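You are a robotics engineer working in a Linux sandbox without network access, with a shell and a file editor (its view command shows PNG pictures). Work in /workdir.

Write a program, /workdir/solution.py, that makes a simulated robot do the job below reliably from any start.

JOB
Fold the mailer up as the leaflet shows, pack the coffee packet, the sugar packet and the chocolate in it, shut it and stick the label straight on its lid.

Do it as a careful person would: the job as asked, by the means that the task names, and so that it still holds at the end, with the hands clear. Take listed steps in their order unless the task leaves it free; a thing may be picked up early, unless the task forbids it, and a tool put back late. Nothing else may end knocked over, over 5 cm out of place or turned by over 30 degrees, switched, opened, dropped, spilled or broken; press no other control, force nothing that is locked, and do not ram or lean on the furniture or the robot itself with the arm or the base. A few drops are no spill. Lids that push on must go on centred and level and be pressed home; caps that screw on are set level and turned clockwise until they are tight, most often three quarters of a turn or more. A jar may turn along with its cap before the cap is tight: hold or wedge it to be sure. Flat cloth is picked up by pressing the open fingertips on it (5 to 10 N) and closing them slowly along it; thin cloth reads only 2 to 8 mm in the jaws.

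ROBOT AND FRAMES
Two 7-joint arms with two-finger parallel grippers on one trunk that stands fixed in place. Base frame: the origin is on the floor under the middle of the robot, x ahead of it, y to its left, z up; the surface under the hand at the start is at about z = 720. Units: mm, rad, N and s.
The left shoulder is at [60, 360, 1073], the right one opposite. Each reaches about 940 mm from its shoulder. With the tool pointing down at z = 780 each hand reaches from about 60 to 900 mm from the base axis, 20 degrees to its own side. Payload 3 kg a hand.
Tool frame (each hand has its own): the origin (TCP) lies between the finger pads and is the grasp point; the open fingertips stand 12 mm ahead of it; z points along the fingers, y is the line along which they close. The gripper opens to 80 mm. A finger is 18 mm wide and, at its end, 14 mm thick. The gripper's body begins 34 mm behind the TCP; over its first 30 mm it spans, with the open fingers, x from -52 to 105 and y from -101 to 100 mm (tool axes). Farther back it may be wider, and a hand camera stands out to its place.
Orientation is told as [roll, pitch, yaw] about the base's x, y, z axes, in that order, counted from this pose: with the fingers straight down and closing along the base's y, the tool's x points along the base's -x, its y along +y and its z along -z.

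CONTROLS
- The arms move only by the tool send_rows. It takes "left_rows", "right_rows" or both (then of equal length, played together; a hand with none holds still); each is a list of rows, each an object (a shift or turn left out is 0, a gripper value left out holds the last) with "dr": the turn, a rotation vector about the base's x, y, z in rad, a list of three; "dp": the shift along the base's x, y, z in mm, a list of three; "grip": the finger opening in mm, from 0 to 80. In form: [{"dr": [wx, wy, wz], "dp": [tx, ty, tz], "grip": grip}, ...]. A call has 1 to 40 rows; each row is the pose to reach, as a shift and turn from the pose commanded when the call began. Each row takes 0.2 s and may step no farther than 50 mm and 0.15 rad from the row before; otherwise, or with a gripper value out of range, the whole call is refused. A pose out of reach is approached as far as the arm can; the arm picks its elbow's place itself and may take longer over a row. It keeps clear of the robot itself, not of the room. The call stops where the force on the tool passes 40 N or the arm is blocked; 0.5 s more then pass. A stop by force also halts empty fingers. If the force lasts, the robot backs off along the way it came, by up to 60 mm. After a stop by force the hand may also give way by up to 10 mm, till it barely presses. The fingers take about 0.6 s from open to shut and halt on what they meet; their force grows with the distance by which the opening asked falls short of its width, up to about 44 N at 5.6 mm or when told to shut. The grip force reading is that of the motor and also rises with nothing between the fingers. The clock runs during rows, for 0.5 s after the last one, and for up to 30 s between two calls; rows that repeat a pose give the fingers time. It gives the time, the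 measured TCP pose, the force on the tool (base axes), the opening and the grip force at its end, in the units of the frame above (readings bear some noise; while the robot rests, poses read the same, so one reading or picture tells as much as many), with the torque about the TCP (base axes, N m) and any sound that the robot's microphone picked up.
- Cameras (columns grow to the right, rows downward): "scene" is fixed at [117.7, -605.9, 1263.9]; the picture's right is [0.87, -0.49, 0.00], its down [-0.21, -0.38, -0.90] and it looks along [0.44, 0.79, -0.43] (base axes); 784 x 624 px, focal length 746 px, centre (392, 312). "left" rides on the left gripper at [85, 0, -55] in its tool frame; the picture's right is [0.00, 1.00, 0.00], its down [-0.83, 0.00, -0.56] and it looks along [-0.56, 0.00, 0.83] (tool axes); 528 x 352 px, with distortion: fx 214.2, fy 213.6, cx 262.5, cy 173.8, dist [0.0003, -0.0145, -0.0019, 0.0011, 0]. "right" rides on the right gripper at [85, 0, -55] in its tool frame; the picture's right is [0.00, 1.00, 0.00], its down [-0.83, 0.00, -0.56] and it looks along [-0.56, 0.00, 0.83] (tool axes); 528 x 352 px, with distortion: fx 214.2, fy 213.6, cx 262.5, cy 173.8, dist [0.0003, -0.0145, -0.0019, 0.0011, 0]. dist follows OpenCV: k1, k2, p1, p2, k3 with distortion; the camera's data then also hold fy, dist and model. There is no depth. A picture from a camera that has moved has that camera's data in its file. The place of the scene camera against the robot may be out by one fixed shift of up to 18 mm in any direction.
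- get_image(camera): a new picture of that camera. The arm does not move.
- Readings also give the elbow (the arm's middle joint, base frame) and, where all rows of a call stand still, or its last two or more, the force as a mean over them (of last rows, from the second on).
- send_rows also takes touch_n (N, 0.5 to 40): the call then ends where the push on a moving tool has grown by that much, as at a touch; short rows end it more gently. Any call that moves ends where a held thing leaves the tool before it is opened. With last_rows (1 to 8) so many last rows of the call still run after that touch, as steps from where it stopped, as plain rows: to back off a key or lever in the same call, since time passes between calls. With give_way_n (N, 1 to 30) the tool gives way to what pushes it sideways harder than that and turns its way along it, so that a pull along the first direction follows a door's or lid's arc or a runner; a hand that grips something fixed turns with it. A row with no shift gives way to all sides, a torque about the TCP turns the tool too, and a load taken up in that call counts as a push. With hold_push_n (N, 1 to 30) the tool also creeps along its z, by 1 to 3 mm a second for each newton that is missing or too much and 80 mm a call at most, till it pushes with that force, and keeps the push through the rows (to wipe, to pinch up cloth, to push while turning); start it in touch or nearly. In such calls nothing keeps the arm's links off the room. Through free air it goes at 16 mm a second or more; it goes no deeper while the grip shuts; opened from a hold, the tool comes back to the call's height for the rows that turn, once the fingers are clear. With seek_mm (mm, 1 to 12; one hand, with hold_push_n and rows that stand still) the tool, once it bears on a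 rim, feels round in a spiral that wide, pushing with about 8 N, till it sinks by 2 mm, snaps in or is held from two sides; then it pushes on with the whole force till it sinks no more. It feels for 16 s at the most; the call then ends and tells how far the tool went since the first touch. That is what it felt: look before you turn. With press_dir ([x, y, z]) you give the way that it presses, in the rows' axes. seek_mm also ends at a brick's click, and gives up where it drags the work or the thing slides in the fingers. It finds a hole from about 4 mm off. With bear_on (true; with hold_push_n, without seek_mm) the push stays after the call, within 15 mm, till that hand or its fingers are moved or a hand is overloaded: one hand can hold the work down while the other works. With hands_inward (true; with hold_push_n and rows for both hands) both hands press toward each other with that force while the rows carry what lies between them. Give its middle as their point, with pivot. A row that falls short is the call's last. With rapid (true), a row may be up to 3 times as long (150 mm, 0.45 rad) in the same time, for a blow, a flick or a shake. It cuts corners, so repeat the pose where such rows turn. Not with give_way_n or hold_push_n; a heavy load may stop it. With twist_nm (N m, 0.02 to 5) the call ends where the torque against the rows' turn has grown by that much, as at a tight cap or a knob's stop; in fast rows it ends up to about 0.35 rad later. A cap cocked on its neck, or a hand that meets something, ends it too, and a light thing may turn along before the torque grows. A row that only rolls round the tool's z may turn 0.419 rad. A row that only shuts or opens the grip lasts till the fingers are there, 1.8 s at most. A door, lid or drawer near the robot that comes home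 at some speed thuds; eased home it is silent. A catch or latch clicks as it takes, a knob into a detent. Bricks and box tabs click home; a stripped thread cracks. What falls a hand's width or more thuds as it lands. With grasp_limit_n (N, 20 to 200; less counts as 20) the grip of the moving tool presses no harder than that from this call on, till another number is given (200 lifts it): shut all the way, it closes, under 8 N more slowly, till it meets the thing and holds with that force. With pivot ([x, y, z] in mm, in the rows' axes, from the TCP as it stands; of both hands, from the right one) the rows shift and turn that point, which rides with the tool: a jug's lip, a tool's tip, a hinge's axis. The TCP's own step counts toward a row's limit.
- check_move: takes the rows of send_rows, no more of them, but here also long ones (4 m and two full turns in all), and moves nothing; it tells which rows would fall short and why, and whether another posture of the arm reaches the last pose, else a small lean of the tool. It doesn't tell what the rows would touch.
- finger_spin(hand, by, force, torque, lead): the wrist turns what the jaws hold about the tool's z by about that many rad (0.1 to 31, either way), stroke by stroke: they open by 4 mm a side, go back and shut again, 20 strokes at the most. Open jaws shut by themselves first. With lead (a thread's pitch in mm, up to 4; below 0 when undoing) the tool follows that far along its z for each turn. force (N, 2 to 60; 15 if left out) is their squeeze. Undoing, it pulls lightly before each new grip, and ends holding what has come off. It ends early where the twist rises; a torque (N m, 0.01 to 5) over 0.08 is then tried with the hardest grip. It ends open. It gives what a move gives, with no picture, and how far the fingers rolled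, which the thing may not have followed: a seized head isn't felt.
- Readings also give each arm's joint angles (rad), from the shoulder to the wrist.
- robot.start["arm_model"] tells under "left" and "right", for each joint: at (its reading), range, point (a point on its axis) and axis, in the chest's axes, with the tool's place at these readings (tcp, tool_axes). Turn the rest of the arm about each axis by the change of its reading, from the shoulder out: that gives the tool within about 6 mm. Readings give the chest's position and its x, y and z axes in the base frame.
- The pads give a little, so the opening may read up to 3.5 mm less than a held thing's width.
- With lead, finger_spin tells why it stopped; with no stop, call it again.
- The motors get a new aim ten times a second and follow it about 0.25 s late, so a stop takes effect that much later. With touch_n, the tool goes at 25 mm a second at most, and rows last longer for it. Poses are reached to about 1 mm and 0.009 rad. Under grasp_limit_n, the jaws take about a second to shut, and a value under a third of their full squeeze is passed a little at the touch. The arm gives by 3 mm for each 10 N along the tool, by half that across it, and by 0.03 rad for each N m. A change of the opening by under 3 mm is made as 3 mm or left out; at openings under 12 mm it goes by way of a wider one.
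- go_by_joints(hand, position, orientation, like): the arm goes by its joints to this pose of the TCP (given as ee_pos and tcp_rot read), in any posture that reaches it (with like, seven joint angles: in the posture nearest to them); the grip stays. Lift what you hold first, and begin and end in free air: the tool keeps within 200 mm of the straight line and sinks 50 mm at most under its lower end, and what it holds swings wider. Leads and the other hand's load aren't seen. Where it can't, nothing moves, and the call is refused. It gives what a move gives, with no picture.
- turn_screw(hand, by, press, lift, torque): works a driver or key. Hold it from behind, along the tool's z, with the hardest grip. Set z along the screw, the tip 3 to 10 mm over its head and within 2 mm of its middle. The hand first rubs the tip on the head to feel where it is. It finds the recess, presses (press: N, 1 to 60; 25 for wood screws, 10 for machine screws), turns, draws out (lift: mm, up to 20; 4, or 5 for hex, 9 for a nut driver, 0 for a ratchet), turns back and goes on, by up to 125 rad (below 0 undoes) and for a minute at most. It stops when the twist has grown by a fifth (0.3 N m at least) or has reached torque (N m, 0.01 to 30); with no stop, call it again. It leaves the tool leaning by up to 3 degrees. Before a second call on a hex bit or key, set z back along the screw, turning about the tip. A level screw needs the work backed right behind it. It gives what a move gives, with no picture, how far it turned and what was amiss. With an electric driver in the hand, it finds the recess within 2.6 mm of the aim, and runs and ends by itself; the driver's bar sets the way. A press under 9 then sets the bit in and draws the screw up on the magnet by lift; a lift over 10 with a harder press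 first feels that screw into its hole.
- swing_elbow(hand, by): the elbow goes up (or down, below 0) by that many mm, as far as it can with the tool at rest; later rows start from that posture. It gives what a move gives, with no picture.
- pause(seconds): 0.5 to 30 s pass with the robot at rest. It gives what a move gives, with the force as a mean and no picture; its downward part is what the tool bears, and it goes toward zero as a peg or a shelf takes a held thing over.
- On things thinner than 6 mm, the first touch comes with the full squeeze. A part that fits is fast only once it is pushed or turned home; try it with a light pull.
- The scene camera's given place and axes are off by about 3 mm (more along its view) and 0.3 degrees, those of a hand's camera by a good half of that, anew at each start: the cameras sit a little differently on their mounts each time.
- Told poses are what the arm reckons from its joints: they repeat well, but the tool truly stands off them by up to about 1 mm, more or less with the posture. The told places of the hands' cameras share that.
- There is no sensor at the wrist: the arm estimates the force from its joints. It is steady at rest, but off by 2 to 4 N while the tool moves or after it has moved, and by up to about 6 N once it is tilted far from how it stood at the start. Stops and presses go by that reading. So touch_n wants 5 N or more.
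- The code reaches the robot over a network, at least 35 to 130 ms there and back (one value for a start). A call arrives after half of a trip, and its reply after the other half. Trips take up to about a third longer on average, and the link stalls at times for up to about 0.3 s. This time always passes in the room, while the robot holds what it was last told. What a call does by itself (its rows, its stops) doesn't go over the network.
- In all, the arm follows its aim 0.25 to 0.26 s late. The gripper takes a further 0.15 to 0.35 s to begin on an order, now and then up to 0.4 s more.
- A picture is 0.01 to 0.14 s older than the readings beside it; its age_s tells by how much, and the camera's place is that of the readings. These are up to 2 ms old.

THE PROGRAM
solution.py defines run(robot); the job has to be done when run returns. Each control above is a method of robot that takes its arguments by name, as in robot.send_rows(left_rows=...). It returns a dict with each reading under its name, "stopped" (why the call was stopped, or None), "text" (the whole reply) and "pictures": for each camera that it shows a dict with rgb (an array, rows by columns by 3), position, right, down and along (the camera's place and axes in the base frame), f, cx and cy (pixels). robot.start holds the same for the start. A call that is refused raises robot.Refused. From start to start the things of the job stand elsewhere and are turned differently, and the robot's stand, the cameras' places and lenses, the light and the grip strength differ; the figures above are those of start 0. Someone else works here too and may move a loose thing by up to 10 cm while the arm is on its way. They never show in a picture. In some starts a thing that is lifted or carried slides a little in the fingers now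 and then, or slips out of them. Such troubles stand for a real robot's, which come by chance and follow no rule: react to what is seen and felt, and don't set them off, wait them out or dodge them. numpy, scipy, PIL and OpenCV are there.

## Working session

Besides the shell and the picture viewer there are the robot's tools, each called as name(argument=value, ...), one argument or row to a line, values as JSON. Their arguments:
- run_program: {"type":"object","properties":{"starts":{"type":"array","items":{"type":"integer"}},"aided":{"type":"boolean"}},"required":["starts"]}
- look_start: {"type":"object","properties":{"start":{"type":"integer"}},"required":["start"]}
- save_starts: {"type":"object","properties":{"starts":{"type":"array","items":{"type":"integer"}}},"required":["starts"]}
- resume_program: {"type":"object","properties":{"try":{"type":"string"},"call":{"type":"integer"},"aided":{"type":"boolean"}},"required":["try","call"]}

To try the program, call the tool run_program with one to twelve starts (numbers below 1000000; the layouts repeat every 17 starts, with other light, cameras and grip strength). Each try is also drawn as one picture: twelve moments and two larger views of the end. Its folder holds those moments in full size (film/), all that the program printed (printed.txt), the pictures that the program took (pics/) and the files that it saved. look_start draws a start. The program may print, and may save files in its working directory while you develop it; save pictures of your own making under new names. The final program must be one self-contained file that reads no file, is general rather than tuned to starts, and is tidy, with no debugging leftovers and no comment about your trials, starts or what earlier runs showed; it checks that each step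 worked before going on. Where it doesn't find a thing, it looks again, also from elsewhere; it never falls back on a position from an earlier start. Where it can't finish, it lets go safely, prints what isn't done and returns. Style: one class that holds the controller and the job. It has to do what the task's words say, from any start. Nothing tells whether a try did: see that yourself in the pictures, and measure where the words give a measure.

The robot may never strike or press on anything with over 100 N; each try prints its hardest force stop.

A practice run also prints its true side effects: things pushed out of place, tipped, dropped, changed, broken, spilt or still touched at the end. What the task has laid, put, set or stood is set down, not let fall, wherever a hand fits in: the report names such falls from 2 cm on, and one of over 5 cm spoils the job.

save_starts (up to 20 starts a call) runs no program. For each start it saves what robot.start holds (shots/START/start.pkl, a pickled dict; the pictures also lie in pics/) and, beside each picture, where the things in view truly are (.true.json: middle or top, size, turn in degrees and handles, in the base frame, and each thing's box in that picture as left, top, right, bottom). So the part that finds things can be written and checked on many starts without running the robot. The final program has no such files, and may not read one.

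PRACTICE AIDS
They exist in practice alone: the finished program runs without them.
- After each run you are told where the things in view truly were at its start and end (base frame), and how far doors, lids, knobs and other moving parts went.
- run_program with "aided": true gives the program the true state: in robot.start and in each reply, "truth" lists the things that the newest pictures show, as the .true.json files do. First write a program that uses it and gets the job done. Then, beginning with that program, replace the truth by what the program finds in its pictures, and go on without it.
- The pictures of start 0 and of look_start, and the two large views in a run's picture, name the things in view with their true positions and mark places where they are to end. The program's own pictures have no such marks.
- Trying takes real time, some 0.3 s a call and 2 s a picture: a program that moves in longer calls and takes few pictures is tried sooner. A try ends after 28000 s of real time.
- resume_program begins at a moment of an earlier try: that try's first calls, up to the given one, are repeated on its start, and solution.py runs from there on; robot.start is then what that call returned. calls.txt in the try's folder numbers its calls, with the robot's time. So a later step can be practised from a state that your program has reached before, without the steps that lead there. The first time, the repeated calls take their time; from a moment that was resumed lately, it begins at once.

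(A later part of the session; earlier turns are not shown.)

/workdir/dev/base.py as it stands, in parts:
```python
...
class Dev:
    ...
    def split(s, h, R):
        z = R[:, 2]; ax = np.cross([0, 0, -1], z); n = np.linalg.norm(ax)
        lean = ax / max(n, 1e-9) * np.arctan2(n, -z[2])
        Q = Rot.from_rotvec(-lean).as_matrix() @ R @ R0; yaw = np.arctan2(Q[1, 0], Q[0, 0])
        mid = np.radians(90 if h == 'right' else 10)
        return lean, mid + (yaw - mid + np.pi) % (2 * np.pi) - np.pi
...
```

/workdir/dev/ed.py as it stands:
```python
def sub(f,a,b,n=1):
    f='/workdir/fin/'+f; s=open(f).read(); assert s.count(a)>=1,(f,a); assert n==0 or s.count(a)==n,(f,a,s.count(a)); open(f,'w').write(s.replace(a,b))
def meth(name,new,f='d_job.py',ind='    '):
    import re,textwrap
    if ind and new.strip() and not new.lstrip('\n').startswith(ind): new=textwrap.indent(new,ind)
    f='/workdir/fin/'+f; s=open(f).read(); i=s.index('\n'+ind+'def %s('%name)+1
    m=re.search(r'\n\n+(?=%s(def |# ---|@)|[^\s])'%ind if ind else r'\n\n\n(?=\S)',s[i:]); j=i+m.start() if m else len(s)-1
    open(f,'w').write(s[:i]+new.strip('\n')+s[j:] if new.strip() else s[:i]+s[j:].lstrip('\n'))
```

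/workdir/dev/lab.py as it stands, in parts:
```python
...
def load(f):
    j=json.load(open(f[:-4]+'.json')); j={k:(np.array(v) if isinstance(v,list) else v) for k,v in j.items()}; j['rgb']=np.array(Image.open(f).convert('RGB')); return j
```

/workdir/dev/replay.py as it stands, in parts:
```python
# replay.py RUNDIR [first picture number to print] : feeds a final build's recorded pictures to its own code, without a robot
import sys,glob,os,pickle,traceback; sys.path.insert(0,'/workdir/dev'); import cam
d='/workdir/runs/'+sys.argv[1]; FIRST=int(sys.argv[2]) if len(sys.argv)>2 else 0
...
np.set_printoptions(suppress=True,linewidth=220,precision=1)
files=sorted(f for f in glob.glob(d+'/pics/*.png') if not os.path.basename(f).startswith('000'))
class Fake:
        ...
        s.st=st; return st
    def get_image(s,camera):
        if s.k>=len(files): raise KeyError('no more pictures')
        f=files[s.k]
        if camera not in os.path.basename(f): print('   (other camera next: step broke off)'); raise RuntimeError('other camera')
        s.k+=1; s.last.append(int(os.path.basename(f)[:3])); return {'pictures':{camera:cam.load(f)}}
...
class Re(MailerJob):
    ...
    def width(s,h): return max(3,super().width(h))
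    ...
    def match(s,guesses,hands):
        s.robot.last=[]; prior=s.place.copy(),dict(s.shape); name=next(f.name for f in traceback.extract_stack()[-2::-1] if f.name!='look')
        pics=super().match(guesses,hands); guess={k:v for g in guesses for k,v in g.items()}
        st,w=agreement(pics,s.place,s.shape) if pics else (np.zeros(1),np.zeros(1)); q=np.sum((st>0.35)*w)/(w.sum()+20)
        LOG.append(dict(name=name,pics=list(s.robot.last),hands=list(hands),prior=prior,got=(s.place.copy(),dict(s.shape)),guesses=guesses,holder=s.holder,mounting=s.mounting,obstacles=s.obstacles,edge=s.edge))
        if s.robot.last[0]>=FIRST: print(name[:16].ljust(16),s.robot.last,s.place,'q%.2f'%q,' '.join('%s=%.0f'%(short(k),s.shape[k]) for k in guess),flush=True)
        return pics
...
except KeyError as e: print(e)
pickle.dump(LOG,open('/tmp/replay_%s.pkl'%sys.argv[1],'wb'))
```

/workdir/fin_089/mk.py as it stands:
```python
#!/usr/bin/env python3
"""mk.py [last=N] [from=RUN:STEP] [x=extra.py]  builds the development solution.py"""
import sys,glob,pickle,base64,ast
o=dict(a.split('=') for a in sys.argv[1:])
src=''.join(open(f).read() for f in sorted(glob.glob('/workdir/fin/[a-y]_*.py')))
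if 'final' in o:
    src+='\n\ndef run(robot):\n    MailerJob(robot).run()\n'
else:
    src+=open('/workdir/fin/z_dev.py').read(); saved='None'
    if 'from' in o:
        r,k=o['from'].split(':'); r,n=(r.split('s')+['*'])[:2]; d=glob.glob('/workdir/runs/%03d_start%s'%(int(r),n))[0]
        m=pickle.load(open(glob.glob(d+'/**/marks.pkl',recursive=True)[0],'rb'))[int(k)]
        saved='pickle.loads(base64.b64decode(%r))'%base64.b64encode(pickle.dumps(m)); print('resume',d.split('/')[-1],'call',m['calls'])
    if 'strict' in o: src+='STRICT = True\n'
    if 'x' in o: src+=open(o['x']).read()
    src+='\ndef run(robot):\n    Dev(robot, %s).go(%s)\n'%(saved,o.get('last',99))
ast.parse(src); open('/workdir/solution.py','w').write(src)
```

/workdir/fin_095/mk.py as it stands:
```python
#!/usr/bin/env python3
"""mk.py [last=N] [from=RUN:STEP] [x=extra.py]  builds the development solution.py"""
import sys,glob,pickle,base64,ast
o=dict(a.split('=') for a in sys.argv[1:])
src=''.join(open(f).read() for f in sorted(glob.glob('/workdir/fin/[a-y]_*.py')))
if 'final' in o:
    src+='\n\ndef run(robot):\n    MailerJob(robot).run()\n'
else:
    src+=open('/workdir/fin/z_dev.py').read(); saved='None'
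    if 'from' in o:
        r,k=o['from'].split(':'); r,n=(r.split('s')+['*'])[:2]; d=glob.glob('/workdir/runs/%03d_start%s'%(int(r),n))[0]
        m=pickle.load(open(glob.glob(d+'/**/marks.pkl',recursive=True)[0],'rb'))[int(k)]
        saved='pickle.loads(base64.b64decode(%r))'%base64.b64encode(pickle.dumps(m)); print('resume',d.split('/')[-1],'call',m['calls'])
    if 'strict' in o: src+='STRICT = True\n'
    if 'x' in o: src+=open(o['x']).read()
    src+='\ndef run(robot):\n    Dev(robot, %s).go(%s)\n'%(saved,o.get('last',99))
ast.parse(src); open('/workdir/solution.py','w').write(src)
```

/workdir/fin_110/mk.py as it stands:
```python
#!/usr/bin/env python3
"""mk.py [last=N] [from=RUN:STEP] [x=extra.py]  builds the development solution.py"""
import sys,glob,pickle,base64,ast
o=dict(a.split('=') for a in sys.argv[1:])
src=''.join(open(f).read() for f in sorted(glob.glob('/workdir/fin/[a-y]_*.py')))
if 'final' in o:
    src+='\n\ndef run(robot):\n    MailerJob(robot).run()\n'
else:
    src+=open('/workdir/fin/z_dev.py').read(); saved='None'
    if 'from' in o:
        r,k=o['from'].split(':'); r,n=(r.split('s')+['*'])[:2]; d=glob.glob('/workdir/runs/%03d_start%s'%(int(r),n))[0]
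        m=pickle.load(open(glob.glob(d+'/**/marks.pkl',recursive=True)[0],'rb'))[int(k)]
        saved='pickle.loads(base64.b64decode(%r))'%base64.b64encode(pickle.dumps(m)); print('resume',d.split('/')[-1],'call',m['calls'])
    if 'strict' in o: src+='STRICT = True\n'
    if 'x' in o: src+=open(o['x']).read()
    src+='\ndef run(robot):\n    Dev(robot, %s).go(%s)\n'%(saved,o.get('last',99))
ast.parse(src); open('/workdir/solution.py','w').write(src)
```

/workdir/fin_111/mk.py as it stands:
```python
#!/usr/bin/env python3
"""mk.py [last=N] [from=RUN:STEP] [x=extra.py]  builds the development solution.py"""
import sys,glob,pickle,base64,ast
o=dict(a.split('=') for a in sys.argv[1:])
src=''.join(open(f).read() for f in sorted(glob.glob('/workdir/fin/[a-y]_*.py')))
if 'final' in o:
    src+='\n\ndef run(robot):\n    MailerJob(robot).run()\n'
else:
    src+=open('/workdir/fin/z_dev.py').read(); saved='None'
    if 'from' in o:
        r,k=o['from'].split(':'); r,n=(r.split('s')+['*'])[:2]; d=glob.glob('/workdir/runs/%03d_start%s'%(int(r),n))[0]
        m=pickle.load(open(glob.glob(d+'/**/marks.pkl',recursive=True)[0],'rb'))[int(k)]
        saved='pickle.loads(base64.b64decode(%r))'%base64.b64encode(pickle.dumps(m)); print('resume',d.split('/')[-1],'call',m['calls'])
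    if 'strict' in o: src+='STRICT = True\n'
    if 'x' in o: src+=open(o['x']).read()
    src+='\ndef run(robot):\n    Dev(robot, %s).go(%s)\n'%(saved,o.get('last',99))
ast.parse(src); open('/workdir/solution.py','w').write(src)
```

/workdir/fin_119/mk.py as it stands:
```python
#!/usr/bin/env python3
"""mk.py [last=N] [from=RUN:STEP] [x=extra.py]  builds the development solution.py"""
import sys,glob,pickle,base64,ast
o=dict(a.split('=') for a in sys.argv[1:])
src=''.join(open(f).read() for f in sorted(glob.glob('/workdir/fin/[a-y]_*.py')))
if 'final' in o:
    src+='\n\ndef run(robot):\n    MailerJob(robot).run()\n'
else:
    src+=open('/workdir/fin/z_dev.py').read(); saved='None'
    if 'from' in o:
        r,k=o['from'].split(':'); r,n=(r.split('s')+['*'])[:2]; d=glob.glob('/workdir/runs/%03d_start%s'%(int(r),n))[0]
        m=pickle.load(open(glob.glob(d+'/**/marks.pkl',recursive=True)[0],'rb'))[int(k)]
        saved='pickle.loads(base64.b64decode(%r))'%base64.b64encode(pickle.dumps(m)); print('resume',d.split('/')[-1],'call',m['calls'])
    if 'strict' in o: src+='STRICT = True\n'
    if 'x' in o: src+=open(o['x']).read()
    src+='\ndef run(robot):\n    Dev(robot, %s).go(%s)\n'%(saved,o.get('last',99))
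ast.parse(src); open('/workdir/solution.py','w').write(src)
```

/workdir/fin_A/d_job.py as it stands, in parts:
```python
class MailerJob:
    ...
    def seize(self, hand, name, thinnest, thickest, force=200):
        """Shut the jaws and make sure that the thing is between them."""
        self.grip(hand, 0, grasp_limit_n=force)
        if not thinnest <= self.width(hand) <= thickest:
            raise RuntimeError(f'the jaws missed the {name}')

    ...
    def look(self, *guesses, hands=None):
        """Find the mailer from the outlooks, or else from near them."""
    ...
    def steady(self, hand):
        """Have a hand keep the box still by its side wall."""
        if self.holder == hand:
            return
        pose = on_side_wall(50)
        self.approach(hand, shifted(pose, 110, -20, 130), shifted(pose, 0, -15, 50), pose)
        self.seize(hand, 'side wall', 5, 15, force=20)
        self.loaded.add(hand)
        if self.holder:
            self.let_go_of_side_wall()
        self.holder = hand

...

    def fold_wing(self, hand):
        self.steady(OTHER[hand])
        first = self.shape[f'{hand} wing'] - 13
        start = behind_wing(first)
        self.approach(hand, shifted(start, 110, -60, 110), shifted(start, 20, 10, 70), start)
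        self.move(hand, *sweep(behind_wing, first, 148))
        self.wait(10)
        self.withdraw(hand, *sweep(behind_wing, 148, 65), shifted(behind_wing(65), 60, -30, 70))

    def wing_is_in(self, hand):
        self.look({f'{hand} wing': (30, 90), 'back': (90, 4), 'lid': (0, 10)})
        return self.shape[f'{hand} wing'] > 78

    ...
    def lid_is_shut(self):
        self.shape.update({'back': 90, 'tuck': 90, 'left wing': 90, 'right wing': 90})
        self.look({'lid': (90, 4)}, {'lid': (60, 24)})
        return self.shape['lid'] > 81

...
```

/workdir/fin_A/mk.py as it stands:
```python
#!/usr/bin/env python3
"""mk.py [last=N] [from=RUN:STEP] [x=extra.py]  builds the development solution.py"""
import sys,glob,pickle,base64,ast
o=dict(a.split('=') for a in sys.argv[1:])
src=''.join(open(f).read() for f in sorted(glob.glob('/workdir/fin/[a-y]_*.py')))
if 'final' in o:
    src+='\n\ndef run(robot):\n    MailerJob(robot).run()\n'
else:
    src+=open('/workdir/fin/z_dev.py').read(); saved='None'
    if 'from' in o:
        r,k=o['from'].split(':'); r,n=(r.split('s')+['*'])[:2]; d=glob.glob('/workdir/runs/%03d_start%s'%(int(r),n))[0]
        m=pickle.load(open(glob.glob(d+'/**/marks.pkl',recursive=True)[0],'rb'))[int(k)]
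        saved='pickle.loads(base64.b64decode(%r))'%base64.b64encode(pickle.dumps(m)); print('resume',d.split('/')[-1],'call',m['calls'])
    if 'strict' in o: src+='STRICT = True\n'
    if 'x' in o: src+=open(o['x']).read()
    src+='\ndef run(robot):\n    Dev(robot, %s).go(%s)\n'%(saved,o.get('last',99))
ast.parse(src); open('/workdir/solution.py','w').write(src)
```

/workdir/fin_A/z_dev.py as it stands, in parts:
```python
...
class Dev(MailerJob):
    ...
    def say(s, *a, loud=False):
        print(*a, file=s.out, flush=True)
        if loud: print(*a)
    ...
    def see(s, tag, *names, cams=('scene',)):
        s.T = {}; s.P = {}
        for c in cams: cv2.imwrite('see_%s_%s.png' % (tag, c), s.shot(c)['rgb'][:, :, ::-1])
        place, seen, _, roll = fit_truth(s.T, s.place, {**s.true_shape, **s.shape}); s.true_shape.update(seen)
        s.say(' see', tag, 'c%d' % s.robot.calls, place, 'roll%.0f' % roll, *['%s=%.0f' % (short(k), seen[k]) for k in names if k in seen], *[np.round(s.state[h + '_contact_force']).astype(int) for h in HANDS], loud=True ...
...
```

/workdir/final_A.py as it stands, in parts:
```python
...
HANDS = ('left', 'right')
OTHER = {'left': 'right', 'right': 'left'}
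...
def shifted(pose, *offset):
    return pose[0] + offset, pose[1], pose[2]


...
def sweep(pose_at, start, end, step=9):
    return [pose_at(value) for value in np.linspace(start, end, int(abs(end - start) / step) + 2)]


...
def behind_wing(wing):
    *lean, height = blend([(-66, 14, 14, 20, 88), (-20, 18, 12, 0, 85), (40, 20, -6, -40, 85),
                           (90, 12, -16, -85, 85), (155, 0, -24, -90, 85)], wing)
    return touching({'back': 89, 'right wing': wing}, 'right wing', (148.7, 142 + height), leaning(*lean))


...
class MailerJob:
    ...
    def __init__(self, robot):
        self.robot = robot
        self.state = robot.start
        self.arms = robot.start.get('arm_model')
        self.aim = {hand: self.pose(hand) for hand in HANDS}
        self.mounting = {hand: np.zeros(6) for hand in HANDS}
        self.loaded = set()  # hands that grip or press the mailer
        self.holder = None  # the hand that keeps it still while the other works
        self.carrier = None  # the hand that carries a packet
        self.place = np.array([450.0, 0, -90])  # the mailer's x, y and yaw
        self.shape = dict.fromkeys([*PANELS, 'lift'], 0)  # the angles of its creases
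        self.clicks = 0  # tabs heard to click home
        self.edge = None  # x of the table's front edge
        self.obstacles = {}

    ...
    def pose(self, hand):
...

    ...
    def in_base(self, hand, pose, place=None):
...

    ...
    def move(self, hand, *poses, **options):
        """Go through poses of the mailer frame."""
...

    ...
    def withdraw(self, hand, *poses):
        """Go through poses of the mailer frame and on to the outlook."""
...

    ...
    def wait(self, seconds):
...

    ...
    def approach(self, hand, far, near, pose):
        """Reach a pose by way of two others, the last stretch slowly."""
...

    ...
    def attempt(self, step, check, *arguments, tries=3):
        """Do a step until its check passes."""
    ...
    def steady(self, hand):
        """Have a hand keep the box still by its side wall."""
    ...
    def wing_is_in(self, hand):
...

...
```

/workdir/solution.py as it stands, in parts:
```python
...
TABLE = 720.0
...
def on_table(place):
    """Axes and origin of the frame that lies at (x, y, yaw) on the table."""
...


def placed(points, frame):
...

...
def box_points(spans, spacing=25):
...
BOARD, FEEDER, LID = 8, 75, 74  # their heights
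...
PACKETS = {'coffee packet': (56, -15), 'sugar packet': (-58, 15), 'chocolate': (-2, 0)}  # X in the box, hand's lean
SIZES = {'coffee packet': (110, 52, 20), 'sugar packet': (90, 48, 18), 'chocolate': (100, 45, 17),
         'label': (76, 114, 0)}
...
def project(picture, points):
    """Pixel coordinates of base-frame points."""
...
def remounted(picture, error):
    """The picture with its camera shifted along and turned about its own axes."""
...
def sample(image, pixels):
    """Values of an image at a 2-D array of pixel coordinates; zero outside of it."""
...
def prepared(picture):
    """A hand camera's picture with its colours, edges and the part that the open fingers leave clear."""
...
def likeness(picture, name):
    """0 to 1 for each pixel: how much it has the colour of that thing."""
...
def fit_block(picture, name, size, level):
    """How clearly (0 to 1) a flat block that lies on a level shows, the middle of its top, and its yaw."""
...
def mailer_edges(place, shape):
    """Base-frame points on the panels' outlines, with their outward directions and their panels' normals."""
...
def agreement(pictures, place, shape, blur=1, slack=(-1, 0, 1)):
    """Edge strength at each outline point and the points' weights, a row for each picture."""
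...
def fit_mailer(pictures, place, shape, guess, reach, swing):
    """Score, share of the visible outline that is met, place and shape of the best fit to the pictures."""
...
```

```bash
cd /workdir; grep -n get_image runs/120_start213/calls.txt | awk '{printf "%s ", $1}' | sed -E 's/[0-9]+://g'; echo; ls runs/120_start213/pics/*.png | xargs -n1 basename | grep -v ^000 | sed 's/.png//' | awk '{printf "%d:%s ", NR, $1}' | cut -c1-1000; echo
cat > dev/state_of.py <<'EOF'
# state_of.py RUNDIR NAME [nth] : writes marks for resuming a final build's try right after that look
import sys,pickle,glob,os,numpy as np; sys.path.insert(0,'/workdir/dev'); import cam
run,name=sys.argv[1:3]; nth=int(sys.argv[3]) if len(sys.argv)>3 else 0; d='/workdir/runs/'+run
e=[e for e in pickle.load(open('/tmp/replay_%s.pkl'%run,'rb')) if e['name']==name][nth]
nums=sorted(int(os.path.basename(f)[:3]) for f in glob.glob(d+'/pics/*.png') if not os.path.basename(f).startswith('000'))
calls=[int(l.split()[0]) for l in open(d+'/calls.txt') if 'get_image' in l]; assert len(nums)==len(calls),(len(nums),len(calls))
call=calls[nums.index(e['pics'][-1])]
state=dict(place=e['got'][0],shape=e['got'][1],mounting=e['mounting'],obstacles=e['obstacles'],edge=e['edge'],arms=cam.start(0)['arm_model'],true_shape=dict(e['got'][1]))
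f=d+'/marks.pkl'; M=pickle.load(open(f,'rb')) if os.path.exists(f) else {}
step=int(sys.argv[4]) if len(sys.argv)>4 else 9
M[step]=dict(step=step,calls=call,state=state); pickle.dump(M,open(f,'wb')); print('call',call,'step',step)
EOF
python dev/state_of.py 120_start213 shut 0 9
cat > dev/x6.py <<'EOF'
def exp(self):
    def q(h): return np.round(self.state[h+'_joint angles'],2).tolist()
    for hand in HANDS:
        self.steady(OTHER[hand]); self.see(hand+'0','back','lid',hand+' wing')
        first = self.shape[f'{hand} wing'] - 13
        start = behind_wing(first)
        self.approach(hand, shifted(start, 110, -60, 110), shifted(start, 20, 10, 70), start)
        self.say(q(hand),loud=True)
        for a,b in ((first,60),(60,110),(110,148)):
            self.move(hand, *sweep(behind_wing, a, b))
            g=self.in_base(hand,behind_wing(b)); p=self.pose(hand)
            self.say(b,q(hand),p[0]-g[0],np.degrees(Rotation.from_matrix(p[1]@g[1].T).as_rotvec()),[l[-130:] for l in self.state['text'].split('\n') if 'reach' in l or 'lean' in l],loud=True)
            self.see(hand+str(b),'back','lid',hand+' wing')
        self.wait(10); self.see(hand+'w','back','lid',hand+' wing',cams=('scene','left','right'))
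        self.withdraw(hand, *sweep(behind_wing, 148, 65), shifted(behind_wing(65), 60, -30, 70))
        self.see(hand+'e','back','lid',hand+' wing'); self.wing_is_in(hand); self.say(self.shape[hand+' wing'],loud=True)
Dev.steps=lambda s:[('x',lambda:exp(s))]*10
EOF
cd fin; ./mk.py from=120s213:9 x=/workdir/dev/x6.py
```

```text
2 3 4 5 6 8 9 13 14 15 16 42 43 61 73 74 88 89 111 118 139 140 144 145 158 164 180 208 223 241 264 279 292 297 316 331 344 363 373 374 376 380 386 392 395 398 410 413 415 421 427 430 433 439 445 450 451 467 485 502 517 518 521 526 533 560 561 564 566 568 570 572 579 581 583 585 587 593 595 597 599 601 609 610 613 615 617 619 621 628 630 632 634 636 642 644 646 648 650 658 659 
1:002_left 2:003_right 3:004_left 4:006_left 5:007_left 6:009_left 7:010_right 8:015_left 9:016_right 10:017_left 11:018_right 12:051_left 13:052_right 14:076_left 15:092_left 16:093_right 17:110_left 18:111_right 19:137_right 20:146_right 21:170_left 22:171_right 23:176_left 24:177_right 25:191_right 26:197_right 27:215_right 28:246_right 29:262_left 30:282_left 31:307_left 32:323_right 33:337_right 34:342_right 35:362_right 36:378_left 37:391_left 38:411_left 39:422_left 40:423_right 41:425_left 42:429_left 43:435_right 44:441_left 45:444_left 46:448_left 47:460_left 48:463_left 49:465_left 50:471_right 51:478_left 52:481_left 53:484_left 54:490_right 55:496_left 56:501_left 57:502_right 58:519_left 59:538_right 60:556_left 61:572_left 62:573_right 63:576_right 64:581_right 65:588_left 66:617_left 67:618_right 68:621_right 69:623_right 70:625_right 71:627_right 72:629_right 73:636_right 74:639_right 75:641_right 76:643_right 77:645_right 78:651_right 79:653_right 80:655_right 81:657_

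call 451 step 9
resume 120_start213 call 451
```

resume_program(
  try="120_start213",
  call=451,
  aided=true,
)

```text
start 213: the program ran to its end; ended at 987 s after 56 calls; force stops 0; side effects: parcel left side is still touched; parcel left inner is still touched; picture: runs/121_start213/film.png
truly, at the start (base frame, mm): mailer middle [429.0, -23.0, 721.0], turned -80.0 degrees; coffee packet middle [645.0, 465.0, 738.0], turned -177.0 degrees; mailer inside top [433.0, -22.0, 723.0], turned -80.0 degrees; sugar packet middle [645.0, 377.0, 737.0], turned 178.0 degrees; chocolate middle [644.0, 289.0, 736.0], turned -178.0 degrees; label middle [591.0, -372.0, 795.0], turned -94.0 degrees; order board middle [645.0, 370.0, 735.0], turned 180.0 degrees; mailer left inner wall middle [390.0, 198.0, 721.0], turned to 0.0 degrees (shut 90.0, open 0.0); mailer left wall top middle [397.0, 159.0, 721.0], turned to 0.0 degrees (shut 90.0, open 0.0); mailer right lid wing middle [658.0, -109.0, 721.0], turned to 0.0 degrees (shut 90.0, open 0.0); mailer left back ear middle [508.0, 129.0, 721.0], turned to 0.0 degrees (shut 90.0, open 0.0); mailer right back ear middle [556.0, -139.0, 721.0], turned to 0.0 degrees (shut 90.0, open 0.0); mailer left outer wall middle [404.0, 120.0, 721.0], turned to 0.0 degrees (shut 90.0, open 0.0); mailer left lid wing middle [615.0, 136.0, 721.0], turned to 0.0 degrees (shut 90.0, open 0.0); mailer lid middle [636.0, 13.0, 721.0], turned to 0.0 degrees (shut 90.0, open 0.0); mailer back wall middle [533.0, -5.0, 721.0], turned to -0.0 degrees (shut 90.0, open 0.0)
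truly, at the end (base frame, mm): mailer middle [471.0, -1.0, 722.0], turned -90.0 degrees; coffee packet middle [482.0, 53.0, 733.0], turned 180.0 degrees; mailer inside top [475.0, -1.0, 723.0], turned -90.0 degrees; sugar packet middle [485.0, -55.0, 732.0], turned -177.0 degrees; chocolate middle [478.0, -4.0, 732.0], turned 179.0 degrees; label middle [591.0, -372.0, 795.0], turned -94.0 degrees; mailer left front ear middle [433.0, 104.0, 757.0], turned to 89.6 degrees (shut 90.0, open 0.0); mailer left wall top middle [470.0, 104.0, 795.0], turned to 81.1 degrees (shut 90.0, open 0.0); mailer left inner wall middle [470.0, 101.0, 760.0], turned to 99.1 degrees (shut 90.0, open 0.0); mailer left outer wall middle [470.0, 108.0, 758.0], turned to 89.8 degrees (shut 90.0, open 0.0); mailer left back ear middle [508.0, 105.0, 757.0], turned to 89.6 degrees (shut 90.0, open 0.0); mailer front wall middle [402.0, -1.0, 758.0], turned to 90.2 degrees (shut 90.0, open 0.0); mailer left lid wing middle [513.0, 100.0, 864.0], turned to 81.8 degrees (shut 90.0, open 0.0); mailer back wall middle [540.0, 0.0, 758.0], turned to 89.7 degrees (shut 90.0, open 0.0); mailer lid middle [541.0, 0.0, 862.0], turned to -0.4 degrees (shut 90.0, open 0.0); mailer right lid wing middle [514.0, -100.0, 863.0], turned to 85.4 degrees (shut 90.0, open 0.0)
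truly, parts that move: mailer left inner wall turns from 90 (shut) to 0 (open) degrees: 0 at the start, -0.1 to 112.8 on the way, 99.1 at the end; mailer left wall top turns from 90 (shut) to 0 (open) degrees: 0 at the start, -0.1 to 99.5 on the way, 81.1 at the end; mailer right lid wing turns from 90 (shut) to 0 (open) degrees: 0 at the start, -95.7 to 144.8 on the way, 85.4 at the end; mailer left back ear turns from 90 (shut) to 0 (open) degrees: 0 at the start, -42.7 to 150.8 on the way, 89.6 at the end; mailer right back ear turns from 90 (shut) to 0 (open) degrees: 0 at the start, -42.7 to 149 on the way, 89.6 at the end; mailer left outer wall turns from 90 (shut) to 0 (open) degrees: 0 at the start, -0.1 to 90.4 on the way, 89.8 at the end; mailer left lid wing turns from 90 (shut) to 0 (open) degrees: 0 at the start, -95.6 to 137.9 on the way, 81.8 at the end; mailer lid turns from 90 (shut) to 0 (open) degrees: 0 at the start, -0.5 to 9.9 on the way, -0.4 at the end
 see left0 c458 [469.9  -0.5 -90.1] roll0 back=89 lid=-0 LW=-52 [-2  0 -1] [-2 -1  0]
[2.6, -0.75, -2.13, 1.92, -0.37, 0.95, -1.3]
60 [2.51, -0.23, -2.1, 2.6, 0.09, 0.14, -0.27] [-0.   0.6 -0.7] [-0.2 -0.3  0. ] []
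 see left60 c464 [468.9  -0.3 -89.5] roll0 back=91 lid=4 LW=51 [1 2 1] [-2 -2  0]
110 [2.85, -0.2, -2.43, 2.54, -0.94, 0.15, 1.25] [1.3 2.1 1.5] [-0.2 -0.2  0.4] []
 see left110 c466 [471.   -1.8 -90.5] roll1 back=91 lid=8 LW=111 [-2 10  3] [-3 -5  1]
148 [2.88, -0.3, -2.34, 2.4, -1.21, 0.41, 1.56] [-1.  -2.8 -1.5] [ 0.4  0.3 -0.4] []
 see left148 c468 [477.1  -3.9 -93.8] roll0 back=90 lid=-0 LW=138 [-2  0 -1] [ 1 -4  0]
 see leftw c473 [477.2  -3.8 -93.8] roll0 back=90 lid=-0 LW=138 [-2  0 -1] [ 1 -4  1]
 see lefte c475 [469.9  -0.2 -90. ] roll-0 back=89 lid=-0 LW=82 [ 0  1 -2] [ 0 -2  0]
83.12735475098285
 see right0 c487 [469.9  -0.5 -89.9] roll0 back=89 lid=-0 RW=-53 [-1  1  2] [0 0 0]
[2.6, -0.77, -2.13, 1.9, -0.39, 0.96, -1.29]
60 [2.5, -0.23, -2.1, 2.6, 0.07, 0.16, -0.26] [-0.1 -0.3  0. ] [ 0.  -0.1 -0.1] []
 see right60 c493 [468.6  -0.6 -90.2] roll0 back=91 lid=4 RW=52 [-3  1  0] [ 2 -3  0]
110 [2.88, -0.19, -2.45, 2.55, -0.92, 0.13, 1.22] [ 1.3 -2.   1. ] [ 0.3 -0.2 -0.1] []
 see right110 c495 [470.7   1.1 -89.3] roll-1 back=91 lid=8 RW=110 [-5  5  0] [ 0 -9  3]
148 [2.86, -0.3, -2.32, 2.4, -1.22, 0.41, 1.57] [-1.5  1.9 -1.4] [-0.4  0.3  0.2] []
 see right148 c497 [473.5   0.7 -88.1] roll-0 back=90 lid=0 RW=145 [-2  2  2] [-2 -3 -1]
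 see rightw c502 [473.3   1.  -88.2] roll0 back=90 lid=0 RW=144 [-1  1  2] [-3 -3  0]
 see righte c504 [470.9  -0.5 -89.5] roll0 back=90 lid=-0 RW=85 [0 0 2] [-1  0 -1]
87.19908159970697
DONE
```

```bash
cd /workdir; cat > dev/x6.py <<'EOF'
def exp(self):
    s0=self.seize
    self.seize=lambda h,n,a,b,force=200: s0(h,n,a,b,200)
    for hand in HANDS:
        self.steady(OTHER[hand]); self.see(hand+'0','back','lid',hand+' wing'); self.say('w',self.width(OTHER[hand]),self.state[OTHER[hand]+'_gripper_force'],loud=True)
        first = self.shape[f'{hand} wing'] - 13
        start = behind_wing(first)
        self.approach(hand, shifted(start, 110, -60, 110), shifted(start, 20, 10, 70), start)
        self.move(hand, *sweep(behind_wing, first, 154))
        self.wait(10); self.see(hand+'w','back','lid',hand+' wing')
        self.withdraw(hand, *sweep(behind_wing, 154, 65), shifted(behind_wing(65), 60, -30, 70))
        self.see(hand+'e','back','lid',hand+' wing', hand+' wall top', OTHER[hand]+' wall top'); self.wing_is_in(hand); self.say(self.shape[hand+' wing'],loud=True)
    self.attempt(self.fold_tuck, self.tuck_is_bent); self.see('t','back','lid','left wing','right wing','tuck')
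    self.attempt(self.close_lid, self.lid_is_shut); self.see('c','back','lid','left wing','right wing','tuck')
Dev.steps=lambda s:[('x',lambda:exp(s))]*10
EOF
cd fin; ./mk.py from=120s213:9 x=/workdir/dev/x6.py
```

```text
resume 120_start213 call 451
```

resume_program(
  try="120_start213",
  call=451,
  aided=true,
)

```text
start 213: the program ran to its end; ended at 1052 s after 75 calls; force stops 0; side effects: none; picture: runs/122_start213/film.png
truly, at the start (base frame, mm): mailer middle [429.0, -23.0, 721.0], turned -80.0 degrees; coffee packet middle [645.0, 465.0, 738.0], turned -177.0 degrees; mailer inside top [433.0, -22.0, 723.0], turned -80.0 degrees; sugar packet middle [645.0, 377.0, 737.0], turned 178.0 degrees; chocolate middle [644.0, 289.0, 736.0], turned -178.0 degrees; label middle [591.0, -372.0, 795.0], turned -94.0 degrees; order board middle [645.0, 370.0, 735.0], turned 180.0 degrees; mailer left inner wall middle [390.0, 198.0, 721.0], turned to 0.0 degrees (shut 90.0, open 0.0); mailer left wall top middle [397.0, 159.0, 721.0], turned to 0.0 degrees (shut 90.0, open 0.0); mailer right lid wing middle [658.0, -109.0, 721.0], turned to 0.0 degrees (shut 90.0, open 0.0); mailer left back ear middle [508.0, 129.0, 721.0], turned to 0.0 degrees (shut 90.0, open 0.0); mailer right back ear middle [556.0, -139.0, 721.0], turned to 0.0 degrees (shut 90.0, open 0.0); mailer left outer wall middle [404.0, 120.0, 721.0], turned to 0.0 degrees (shut 90.0, open 0.0); mailer left lid wing middle [615.0, 136.0, 721.0], turned to 0.0 degrees (shut 90.0, open 0.0); mailer lid middle [636.0, 13.0, 721.0], turned to 0.0 degrees (shut 90.0, open 0.0); mailer back wall middle [533.0, -5.0, 721.0], turned to -0.0 degrees (shut 90.0, open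 0.0)
truly, at the end (base frame, mm): mailer middle [456.0, -1.0, 721.0], turned -90.0 degrees; label middle [591.0, -372.0, 795.0], turned -94.0 degrees; mailer left wall top middle [455.0, 104.0, 795.0], turned to 79.9 degrees (shut 90.0, open 0.0); mailer right wall top middle [456.0, -106.0, 795.0], turned to 79.6 degrees (shut 90.0, open 0.0); mailer right lid wing middle [456.0, -98.0, 764.0], turned to 89.2 degrees (shut 90.0, open 0.0); mailer left outer wall middle [455.0, 107.0, 758.0], turned to 89.7 degrees (shut 90.0, open 0.0); mailer right outer wall middle [456.0, -110.0, 758.0], turned to 89.7 degrees (shut 90.0, open 0.0); mailer left inner wall middle [455.0, 100.0, 760.0], turned to 99.5 degrees (shut 90.0, open 0.0); mailer right inner wall middle [456.0, -103.0, 760.0], turned to 99.7 degrees (shut 90.0, open 0.0); mailer lid middle [456.0, -1.0, 792.0], turned to 90.9 degrees (shut 90.0, open 0.0); mailer back wall middle [524.0, -1.0, 758.0], turned to 91.0 degrees (shut 90.0, open 0.0); label feeder middle [617.0, -374.0, 757.0], turned -94.0 degrees; mailer front wall middle [386.0, -1.0, 758.0], turned to 89.3 degrees (shut 90.0, open 0.0); order board middle [645.0, 370.0, 735.0], turned 180.0 degrees
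truly, parts that move: mailer left inner wall turns from 90 (shut) to 0 (open) degrees: 0 at the start, 0 to 100.3 on the way, 99.5 at the end; mailer left wall top turns from 90 (shut) to 0 (open) degrees: 0 at the start, 0 to 81.3 on the way, 79.9 at the end; mailer right lid wing turns from 90 (shut) to 0 (open) degrees: 0 at the start, -52.7 to 149.8 on the way, 89.2 at the end; mailer left back ear turns from 90 (shut) to 0 (open) degrees: 0 at the start, 0 to 90 on the way, 89.6 at the end; mailer right back ear turns from 90 (shut) to 0 (open) degrees: 0 at the start, 0 to 89.9 on the way, 89.6 at the end; mailer left outer wall turns from 90 (shut) to 0 (open) degrees: 0 at the start, 0 to 90.3 on the way, 89.7 at the end; mailer left lid wing turns from 90 (shut) to 0 (open) degrees: 0 at the start, -51.8 to 149.6 on the way, 89.2 at the end; mailer lid turns from 90 (shut) to 0 (open) degrees: 0 at the start, -5.4 to 90.9 on the way, 90.9 at the end
 see left0 c458 [469.9  -0.6 -90.1] roll0 back=89 lid=-0 LW=-52 [-1  0 -1] [-1  0  0]
w 9.4 36.8
 see leftw c466 [470.6  -1.6 -90.7] roll-0 back=89 lid=-4 LW=146 [-3  3 -1] [-1 -1 -2]
 see lefte c468 [469.6  -0.7 -90.2] roll-0 back=89 lid=-1 LW=87 LWT=81 RWT=80 [ 0  0 -2] [-2 -2  0]
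88.00500468572318
 see right0 c480 [469.3  -1.3 -90.2] roll0 back=90 lid=-1 RW=-53 [ 0  0 -1] [-1 -1  1]
w 9.5 36.6
 see rightw c488 [470.5  -0.5 -89.7] roll-0 back=89 lid=-4 RW=147 [-2  0  0] [-3 -1  1]
 see righte c490 [469.4  -1.2 -90.2] roll0 back=89 lid=-1 RW=86 RWT=80 LWT=81 [0 0 0] [1 0 2]
87.98802358587783
 see t c512 [469.6  -1.8 -90.2] roll-0 back=89 lid=0 LW=86 RW=86 tuck=66 [0 0 0] [-3 -1  0]
 see c c526 [455.6  -1.1 -89.8] roll0 back=91 lid=91 RW=89 [-2  1  0] [ 1 -3  1]
DONE
```

```bash
cd /workdir/fin; cat > /tmp/e3.py <<'EOF'
from ed import *
D='d_job.py'
sub(D,"self.seize(hand, 'side wall', 5, 15, force=20)","self.seize(hand, 'side wall', 5, 15)")
meth('fold_wing','''
def fold_wing(self, hand):
    """Push a wing well past square, and farther still if it has been pushed before."""
    self.steady(OTHER[hand])
    first = self.shape[f'{hand} wing'] - 13
    start, last = behind_wing(first), np.interp(first, (0, 60), (154, 160))
    self.approach(hand, shifted(start, 110, -60, 110), shifted(start, 20, 10, 70), start)
    self.move(hand, *sweep(behind_wing, first, last))
    self.wait(10)
    self.withdraw(hand, *sweep(behind_wing, last, 65), shifted(behind_wing(65), 60, -30, 70))
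''')
sub(D,"return self.shape[f'{hand} wing'] > 78","return self.shape[f'{hand} wing'] > 83")
sub(D,"self.look({'lid': (90, 4)}, {'lid': (60, 24)})","self.look({'lid': (90, 4)}, {'lid': (60, 24)}, {'lid': (14, 22), 'tuck': (66, 16)})")
EOF
PYTHONPATH=/workdir/dev python /tmp/e3.py; ./mk.py final=1
cat > /workdir/dev/ev4.py <<'EOF'
import sys,pickle,glob; sys.path.insert(0,'/workdir/dev'); import cam
exec(open('/workdir/solution.py').read()); np.set_printoptions(suppress=True,precision=1)
for n in sys.argv[1:]:
    run='120_start'+n; e=[e for e in pickle.load(open('/tmp/replay_%s.pkl'%run,'rb')) if e['name']=='lid_is_shut'][0]
    P=[remounted(prepared(cam.load('/workdir/runs/%s/pics/%03d_%s.png'%(run,k,h))),e['mounting'][h]) for k,h in zip(e['pics'],e['hands'])]
    o=n
    for g in ({'lid': (90, 4)}, {'lid': (60, 24)}, {'lid': (14, 22), 'tuck': (66, 16)}):
        sc,q,pl,sh=fit_mailer(P,*e['prior'],g,35,6); o+=' | %.0f q%.2f %s lid%.0f t%.0f'%(sc,q,pl,sh['lid'],sh['tuck'])
    print(o,flush=True)
EOF
export OMP_NUM_THREADS=1 OPENBLAS_NUM_THREADS=1; cd ../dev; (python ev4.py 211 204 205 206 207 208 & python ev4.py 213 209 210 212 214 215; wait); grep -E "find|packed|broke" /tmp/r212.txt | head -30
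```

```text
213 | 275 q0.89 [442.3  -0.5 -89.5] lid89 t90 | 275 q0.89 [442.3  -0.5 -89.5] lid89 t90 | 280 q0.91 [441.6  -0.5 -89.8] lid10 t73
211 | 244 q0.87 [441.1  -0.3 -89.8] lid90 t90 | 245 q0.87 [441.1  -0.3 -89.8] lid90 t90 | 264 q0.88 [440.2   0.2 -90. ] lid10 t71
209 | 199 q0.81 [450.8   0.3 -89.2] lid93 t90 | 203 q0.81 [450.7   0.5 -89.3] lid91 t90 | 151 q0.66 [451.1   0.4 -89.2] lid16 t75
204 | 224 q0.82 [457.9  -0.1 -90. ] lid87 t90 | 222 q0.82 [457.9  -0.1 -90. ] lid87 t90 | 144 q0.65 [458.5  -0.1 -90. ] lid15 t50
210 | 201 q0.77 [456.5  -0.2 -90. ] lid87 t90 | 198 q0.77 [456.6  -0.2 -89.9] lid86 t90 | 131 q0.63 [457.3  -0.1 -90. ] lid15 t59
205 | 262 q0.83 [457.7  -3.3 -89.3] lid86 t90 | 259 q0.82 [457.7  -3.3 -89.3] lid86 t90 | 181 q0.66 [458.3  -3.5 -89.6] lid16 t69
212 | 208 q0.78 [457.3   0.  -89.5] lid92 t90 | 206 q0.77 [457.1  -0.1 -89.5] lid89 t90 | 170 q0.68 [457.5  -0.  -89.9] lid16 t68
206 | 267 q0.80 [455.7  -0.9 -90.3] lid86 t90 | 262 q0.80 [455.7  -1.  -90.3] lid86 t90 | 172 q0.62 [456.2  -1.2 -90. ] lid14 t61
207 | 225 q0.84 [461.   -0.8 -89.4] lid92 t90 | 236 q0.84 [460.6  -0.7 -89.4] lid87 t90 | 147 q0.67 [461.1  -0.7 -89.7] lid16 t96
214 | 247 q0.82 [458.2  -3.1 -90. ] lid86 t90 | 245 q0.82 [458.3  -3.1 -90. ] lid86 t90 | 158 q0.65 [458.7  -3.2 -90.1] lid16 t64
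208 | 242 q0.87 [457.   -2.9 -90.8] lid92 t90 | 242 q0.87 [457.   -2.9 -90.8] lid92 t90 | 169 q0.71 [456.9  -2.7 -90.9] lid14 t59
215 | 247 q0.89 [455.9  -0.1 -90.4] lid91 t90 | 256 q0.87 [455.4  -0.3 -90.3] lid88 t90 | 180 q0.71 [456.3   0.  -90.2] lid15 t67
  find coffee packet [4] [610.7 335.7 748. ] 99.68389205454059
  find sugar packet [6] [698.8 346.2 746. ] 95.15387477884926
  find chocolate [7] [788.1 356.6 745. ] 97.97090726201384
  find label [8] [ 669.6 -369.8  795. ] 96.01750525943638
  find coffee packet [413] [611.5 333.2 748. ] 99.8169681036963
  find coffee packet [418] [612.4 334.  748. ] 99.60188692565542
  packed coffee packet True
  find sugar packet [433] [699.2 343.6 746. ] 95.22532588873821
  find sugar packet [435] [699.7 343.8 746. ] 94.64537512296202
   (other camera next: step broke off)
  packed sugar packet False
  find sugar packet [456] [557.  288.3 738. ] 119.98994197466901
  find sugar packet [458] [556.8 287.4 738. ] 121.3933948324136
   (other camera next: step broke off)
  packed sugar packet False
  find sugar packet [479] [481.2 289.2 738. ] 159.68621155598595
  find sugar packet [486] [487.9 287.2 738. ] 159.30724940875345
  packed sugar packet True
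  find chocolate [502] [733.9 346.4 745. ] 98.84443015009106
  find chocolate [505] [733.2 346.  745. ] 99.66699803006661
  packed chocolate True
  find label [592] [ 669.6 -367.   795. ] 95.91053661867453
  find label [596] [ 671.1 -367.   795. ] 95.66452178237287
The mailer is folded, packed, shut and labelled.
```

```bash
cat > /workdir/dev/ev4.py <<'EOF'
import sys,pickle,glob; sys.path.insert(0,'/workdir/dev'); import cam
exec(open('/workdir/solution.py').read()); np.set_printoptions(suppress=True,precision=2)
for n in sys.argv[1:]:
    run='120_start'+n
    for e in [e for e in pickle.load(open('/tmp/replay_%s.pkl'%run,'rb')) if e['name']=='lid_is_shut']:
        P=[remounted(prepared(cam.load('/workdir/runs/%s/pics/%03d_%s.png'%(run,k,h))),e['mounting'][h]) for k,h in zip(e['pics'],e['hands'])]
        sc,q,pl,sh=fit_mailer(P,*e['prior'],{'lid': (14, 22), 'tuck': (66, 16)},35,6)
        st,w=agreement(P,pl,sh); w=w*(mailer_edges(pl,sh)[0][:,2]>TABLE+LID+20)
        top=placed(box_points([(-92, 92), (-62, 62), (LID, LID)], 2), on_table(pl))
        c=[np.percentile(sample(likeness(p,name),project(p,top)[None]),98) for p in P for name in PACKETS]
        print(n,'raised %.2f'%(np.sum((st>0.35)*w)/w.sum()),'%.0f'%np.sum((st-0.3)*w),np.array(c),flush=True)
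EOF
export OMP_NUM_THREADS=1 OPENBLAS_NUM_THREADS=1; cd /workdir/dev; (python ev4.py 211 204 205 206 207 208 & python ev4.py 213 209 210 212 214 215; wait) | sort
cat > /tmp/b212.py <<'EOF'
import sys,pickle; sys.path.insert(0,'/workdir/dev'); import cam
exec(open('/workdir/solution.py').read())
m=pickle.load(open('/tmp/replay_120_start212.pkl','rb'))[-1]['mounting']
for k in (413,433,453,456,476,479,502):
    p=remounted(prepared(cam.load('/workdir/runs/120_start212/pics/%03d_left.png'%k)),m['left']); print(k,fit_block(p,'chocolate',SIZES['chocolate'],8))
EOF
python /tmp/b212.py
```

```text
204 raised 0.30 4 [0.   0.2  0.   0.   0.04 0.  ]
204 raised 0.34 8 [0.05 0.2  0.01 0.13 0.1  0.  ]
205 raised 0.33 2 [0.   0.25 0.   0.   0.25 0.  ]
205 raised 0.38 7 [0.06 0.23 0.2  0.04 0.22 0.14]
206 raised 0.31 3 [0.   0.23 0.   0.   0.26 0.  ]
206 raised 0.34 6 [0.08 0.21 0.07 0.04 0.24 0.23]
207 raised 0.31 2 [0.   0.12 0.   0.   0.14 0.  ]
207 raised 0.35 6 [0.12 0.13 0.2  0.08 0.15 0.11]
208 raised 0.35 5 [0.   0.22 0.   0.   0.15 0.  ]
208 raised 0.36 7 [0.03 0.25 0.19 0.04 0.14 0.  ]
209 raised 0.33 0 [0.  0.2 0.  0.  0.1 0. ]
209 raised 0.36 3 [0.01 0.2  0.2  0.08 0.11 0.2 ]
210 raised 0.32 2 [0.01 0.24 0.3  0.12 0.12 0.2 ]
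210 raised 0.33 -3 [0.   0.25 0.   0.   0.05 0.  ]
211 raised 0.87 85 [1.   0.74 0.01 0.95 0.86 0.3 ]
212 raised 0.43 12 [0.   0.27 0.2  0.09 0.15 0.08]
212 raised 0.44 18 [0.   0.21 0.   0.   0.14 0.  ]
213 raised 0.90 88 [0.83 0.63 0.17 0.58 0.97 0.45]
214 raised 0.27 1 [0.   0.36 0.   0.   0.28 0.  ]
214 raised 0.33 4 [0.   0.35 0.2  0.01 0.29 0.25]
215 raised 0.26 -3 [0.   0.2  0.   0.   0.19 0.  ]
215 raised 0.30 1 [0.05 0.21 0.2  0.09 0.18 0.12]
413 (np.float32(0.58987296), array([788.81402459, 353.51263036, 745.        ]), np.float64(98.98754503368167))
433 (np.float32(0.59179646), array([788.91938058, 353.79396463, 745.        ]), np.float64(97.98407253240035))
453 (np.float32(0.0), array([ 250., -650.,  745.]), np.float64(174.0))
456 (np.float32(0.6283368), array([732.8607467 , 346.71896648, 745.        ]), np.float64(99.10604592279316))
476 (np.float32(0.0), array([ 250., -650.,  745.]), np.float64(174.0))
479 (np.float32(0.62383896), array([733.43265604, 345.98568836, 745.        ]), np.float64(99.85278930961114))
502 (np.float32(0.6165586), array([733.94820875, 346.4085788 , 745.        ]), np.float64(98.84443015009106))
```

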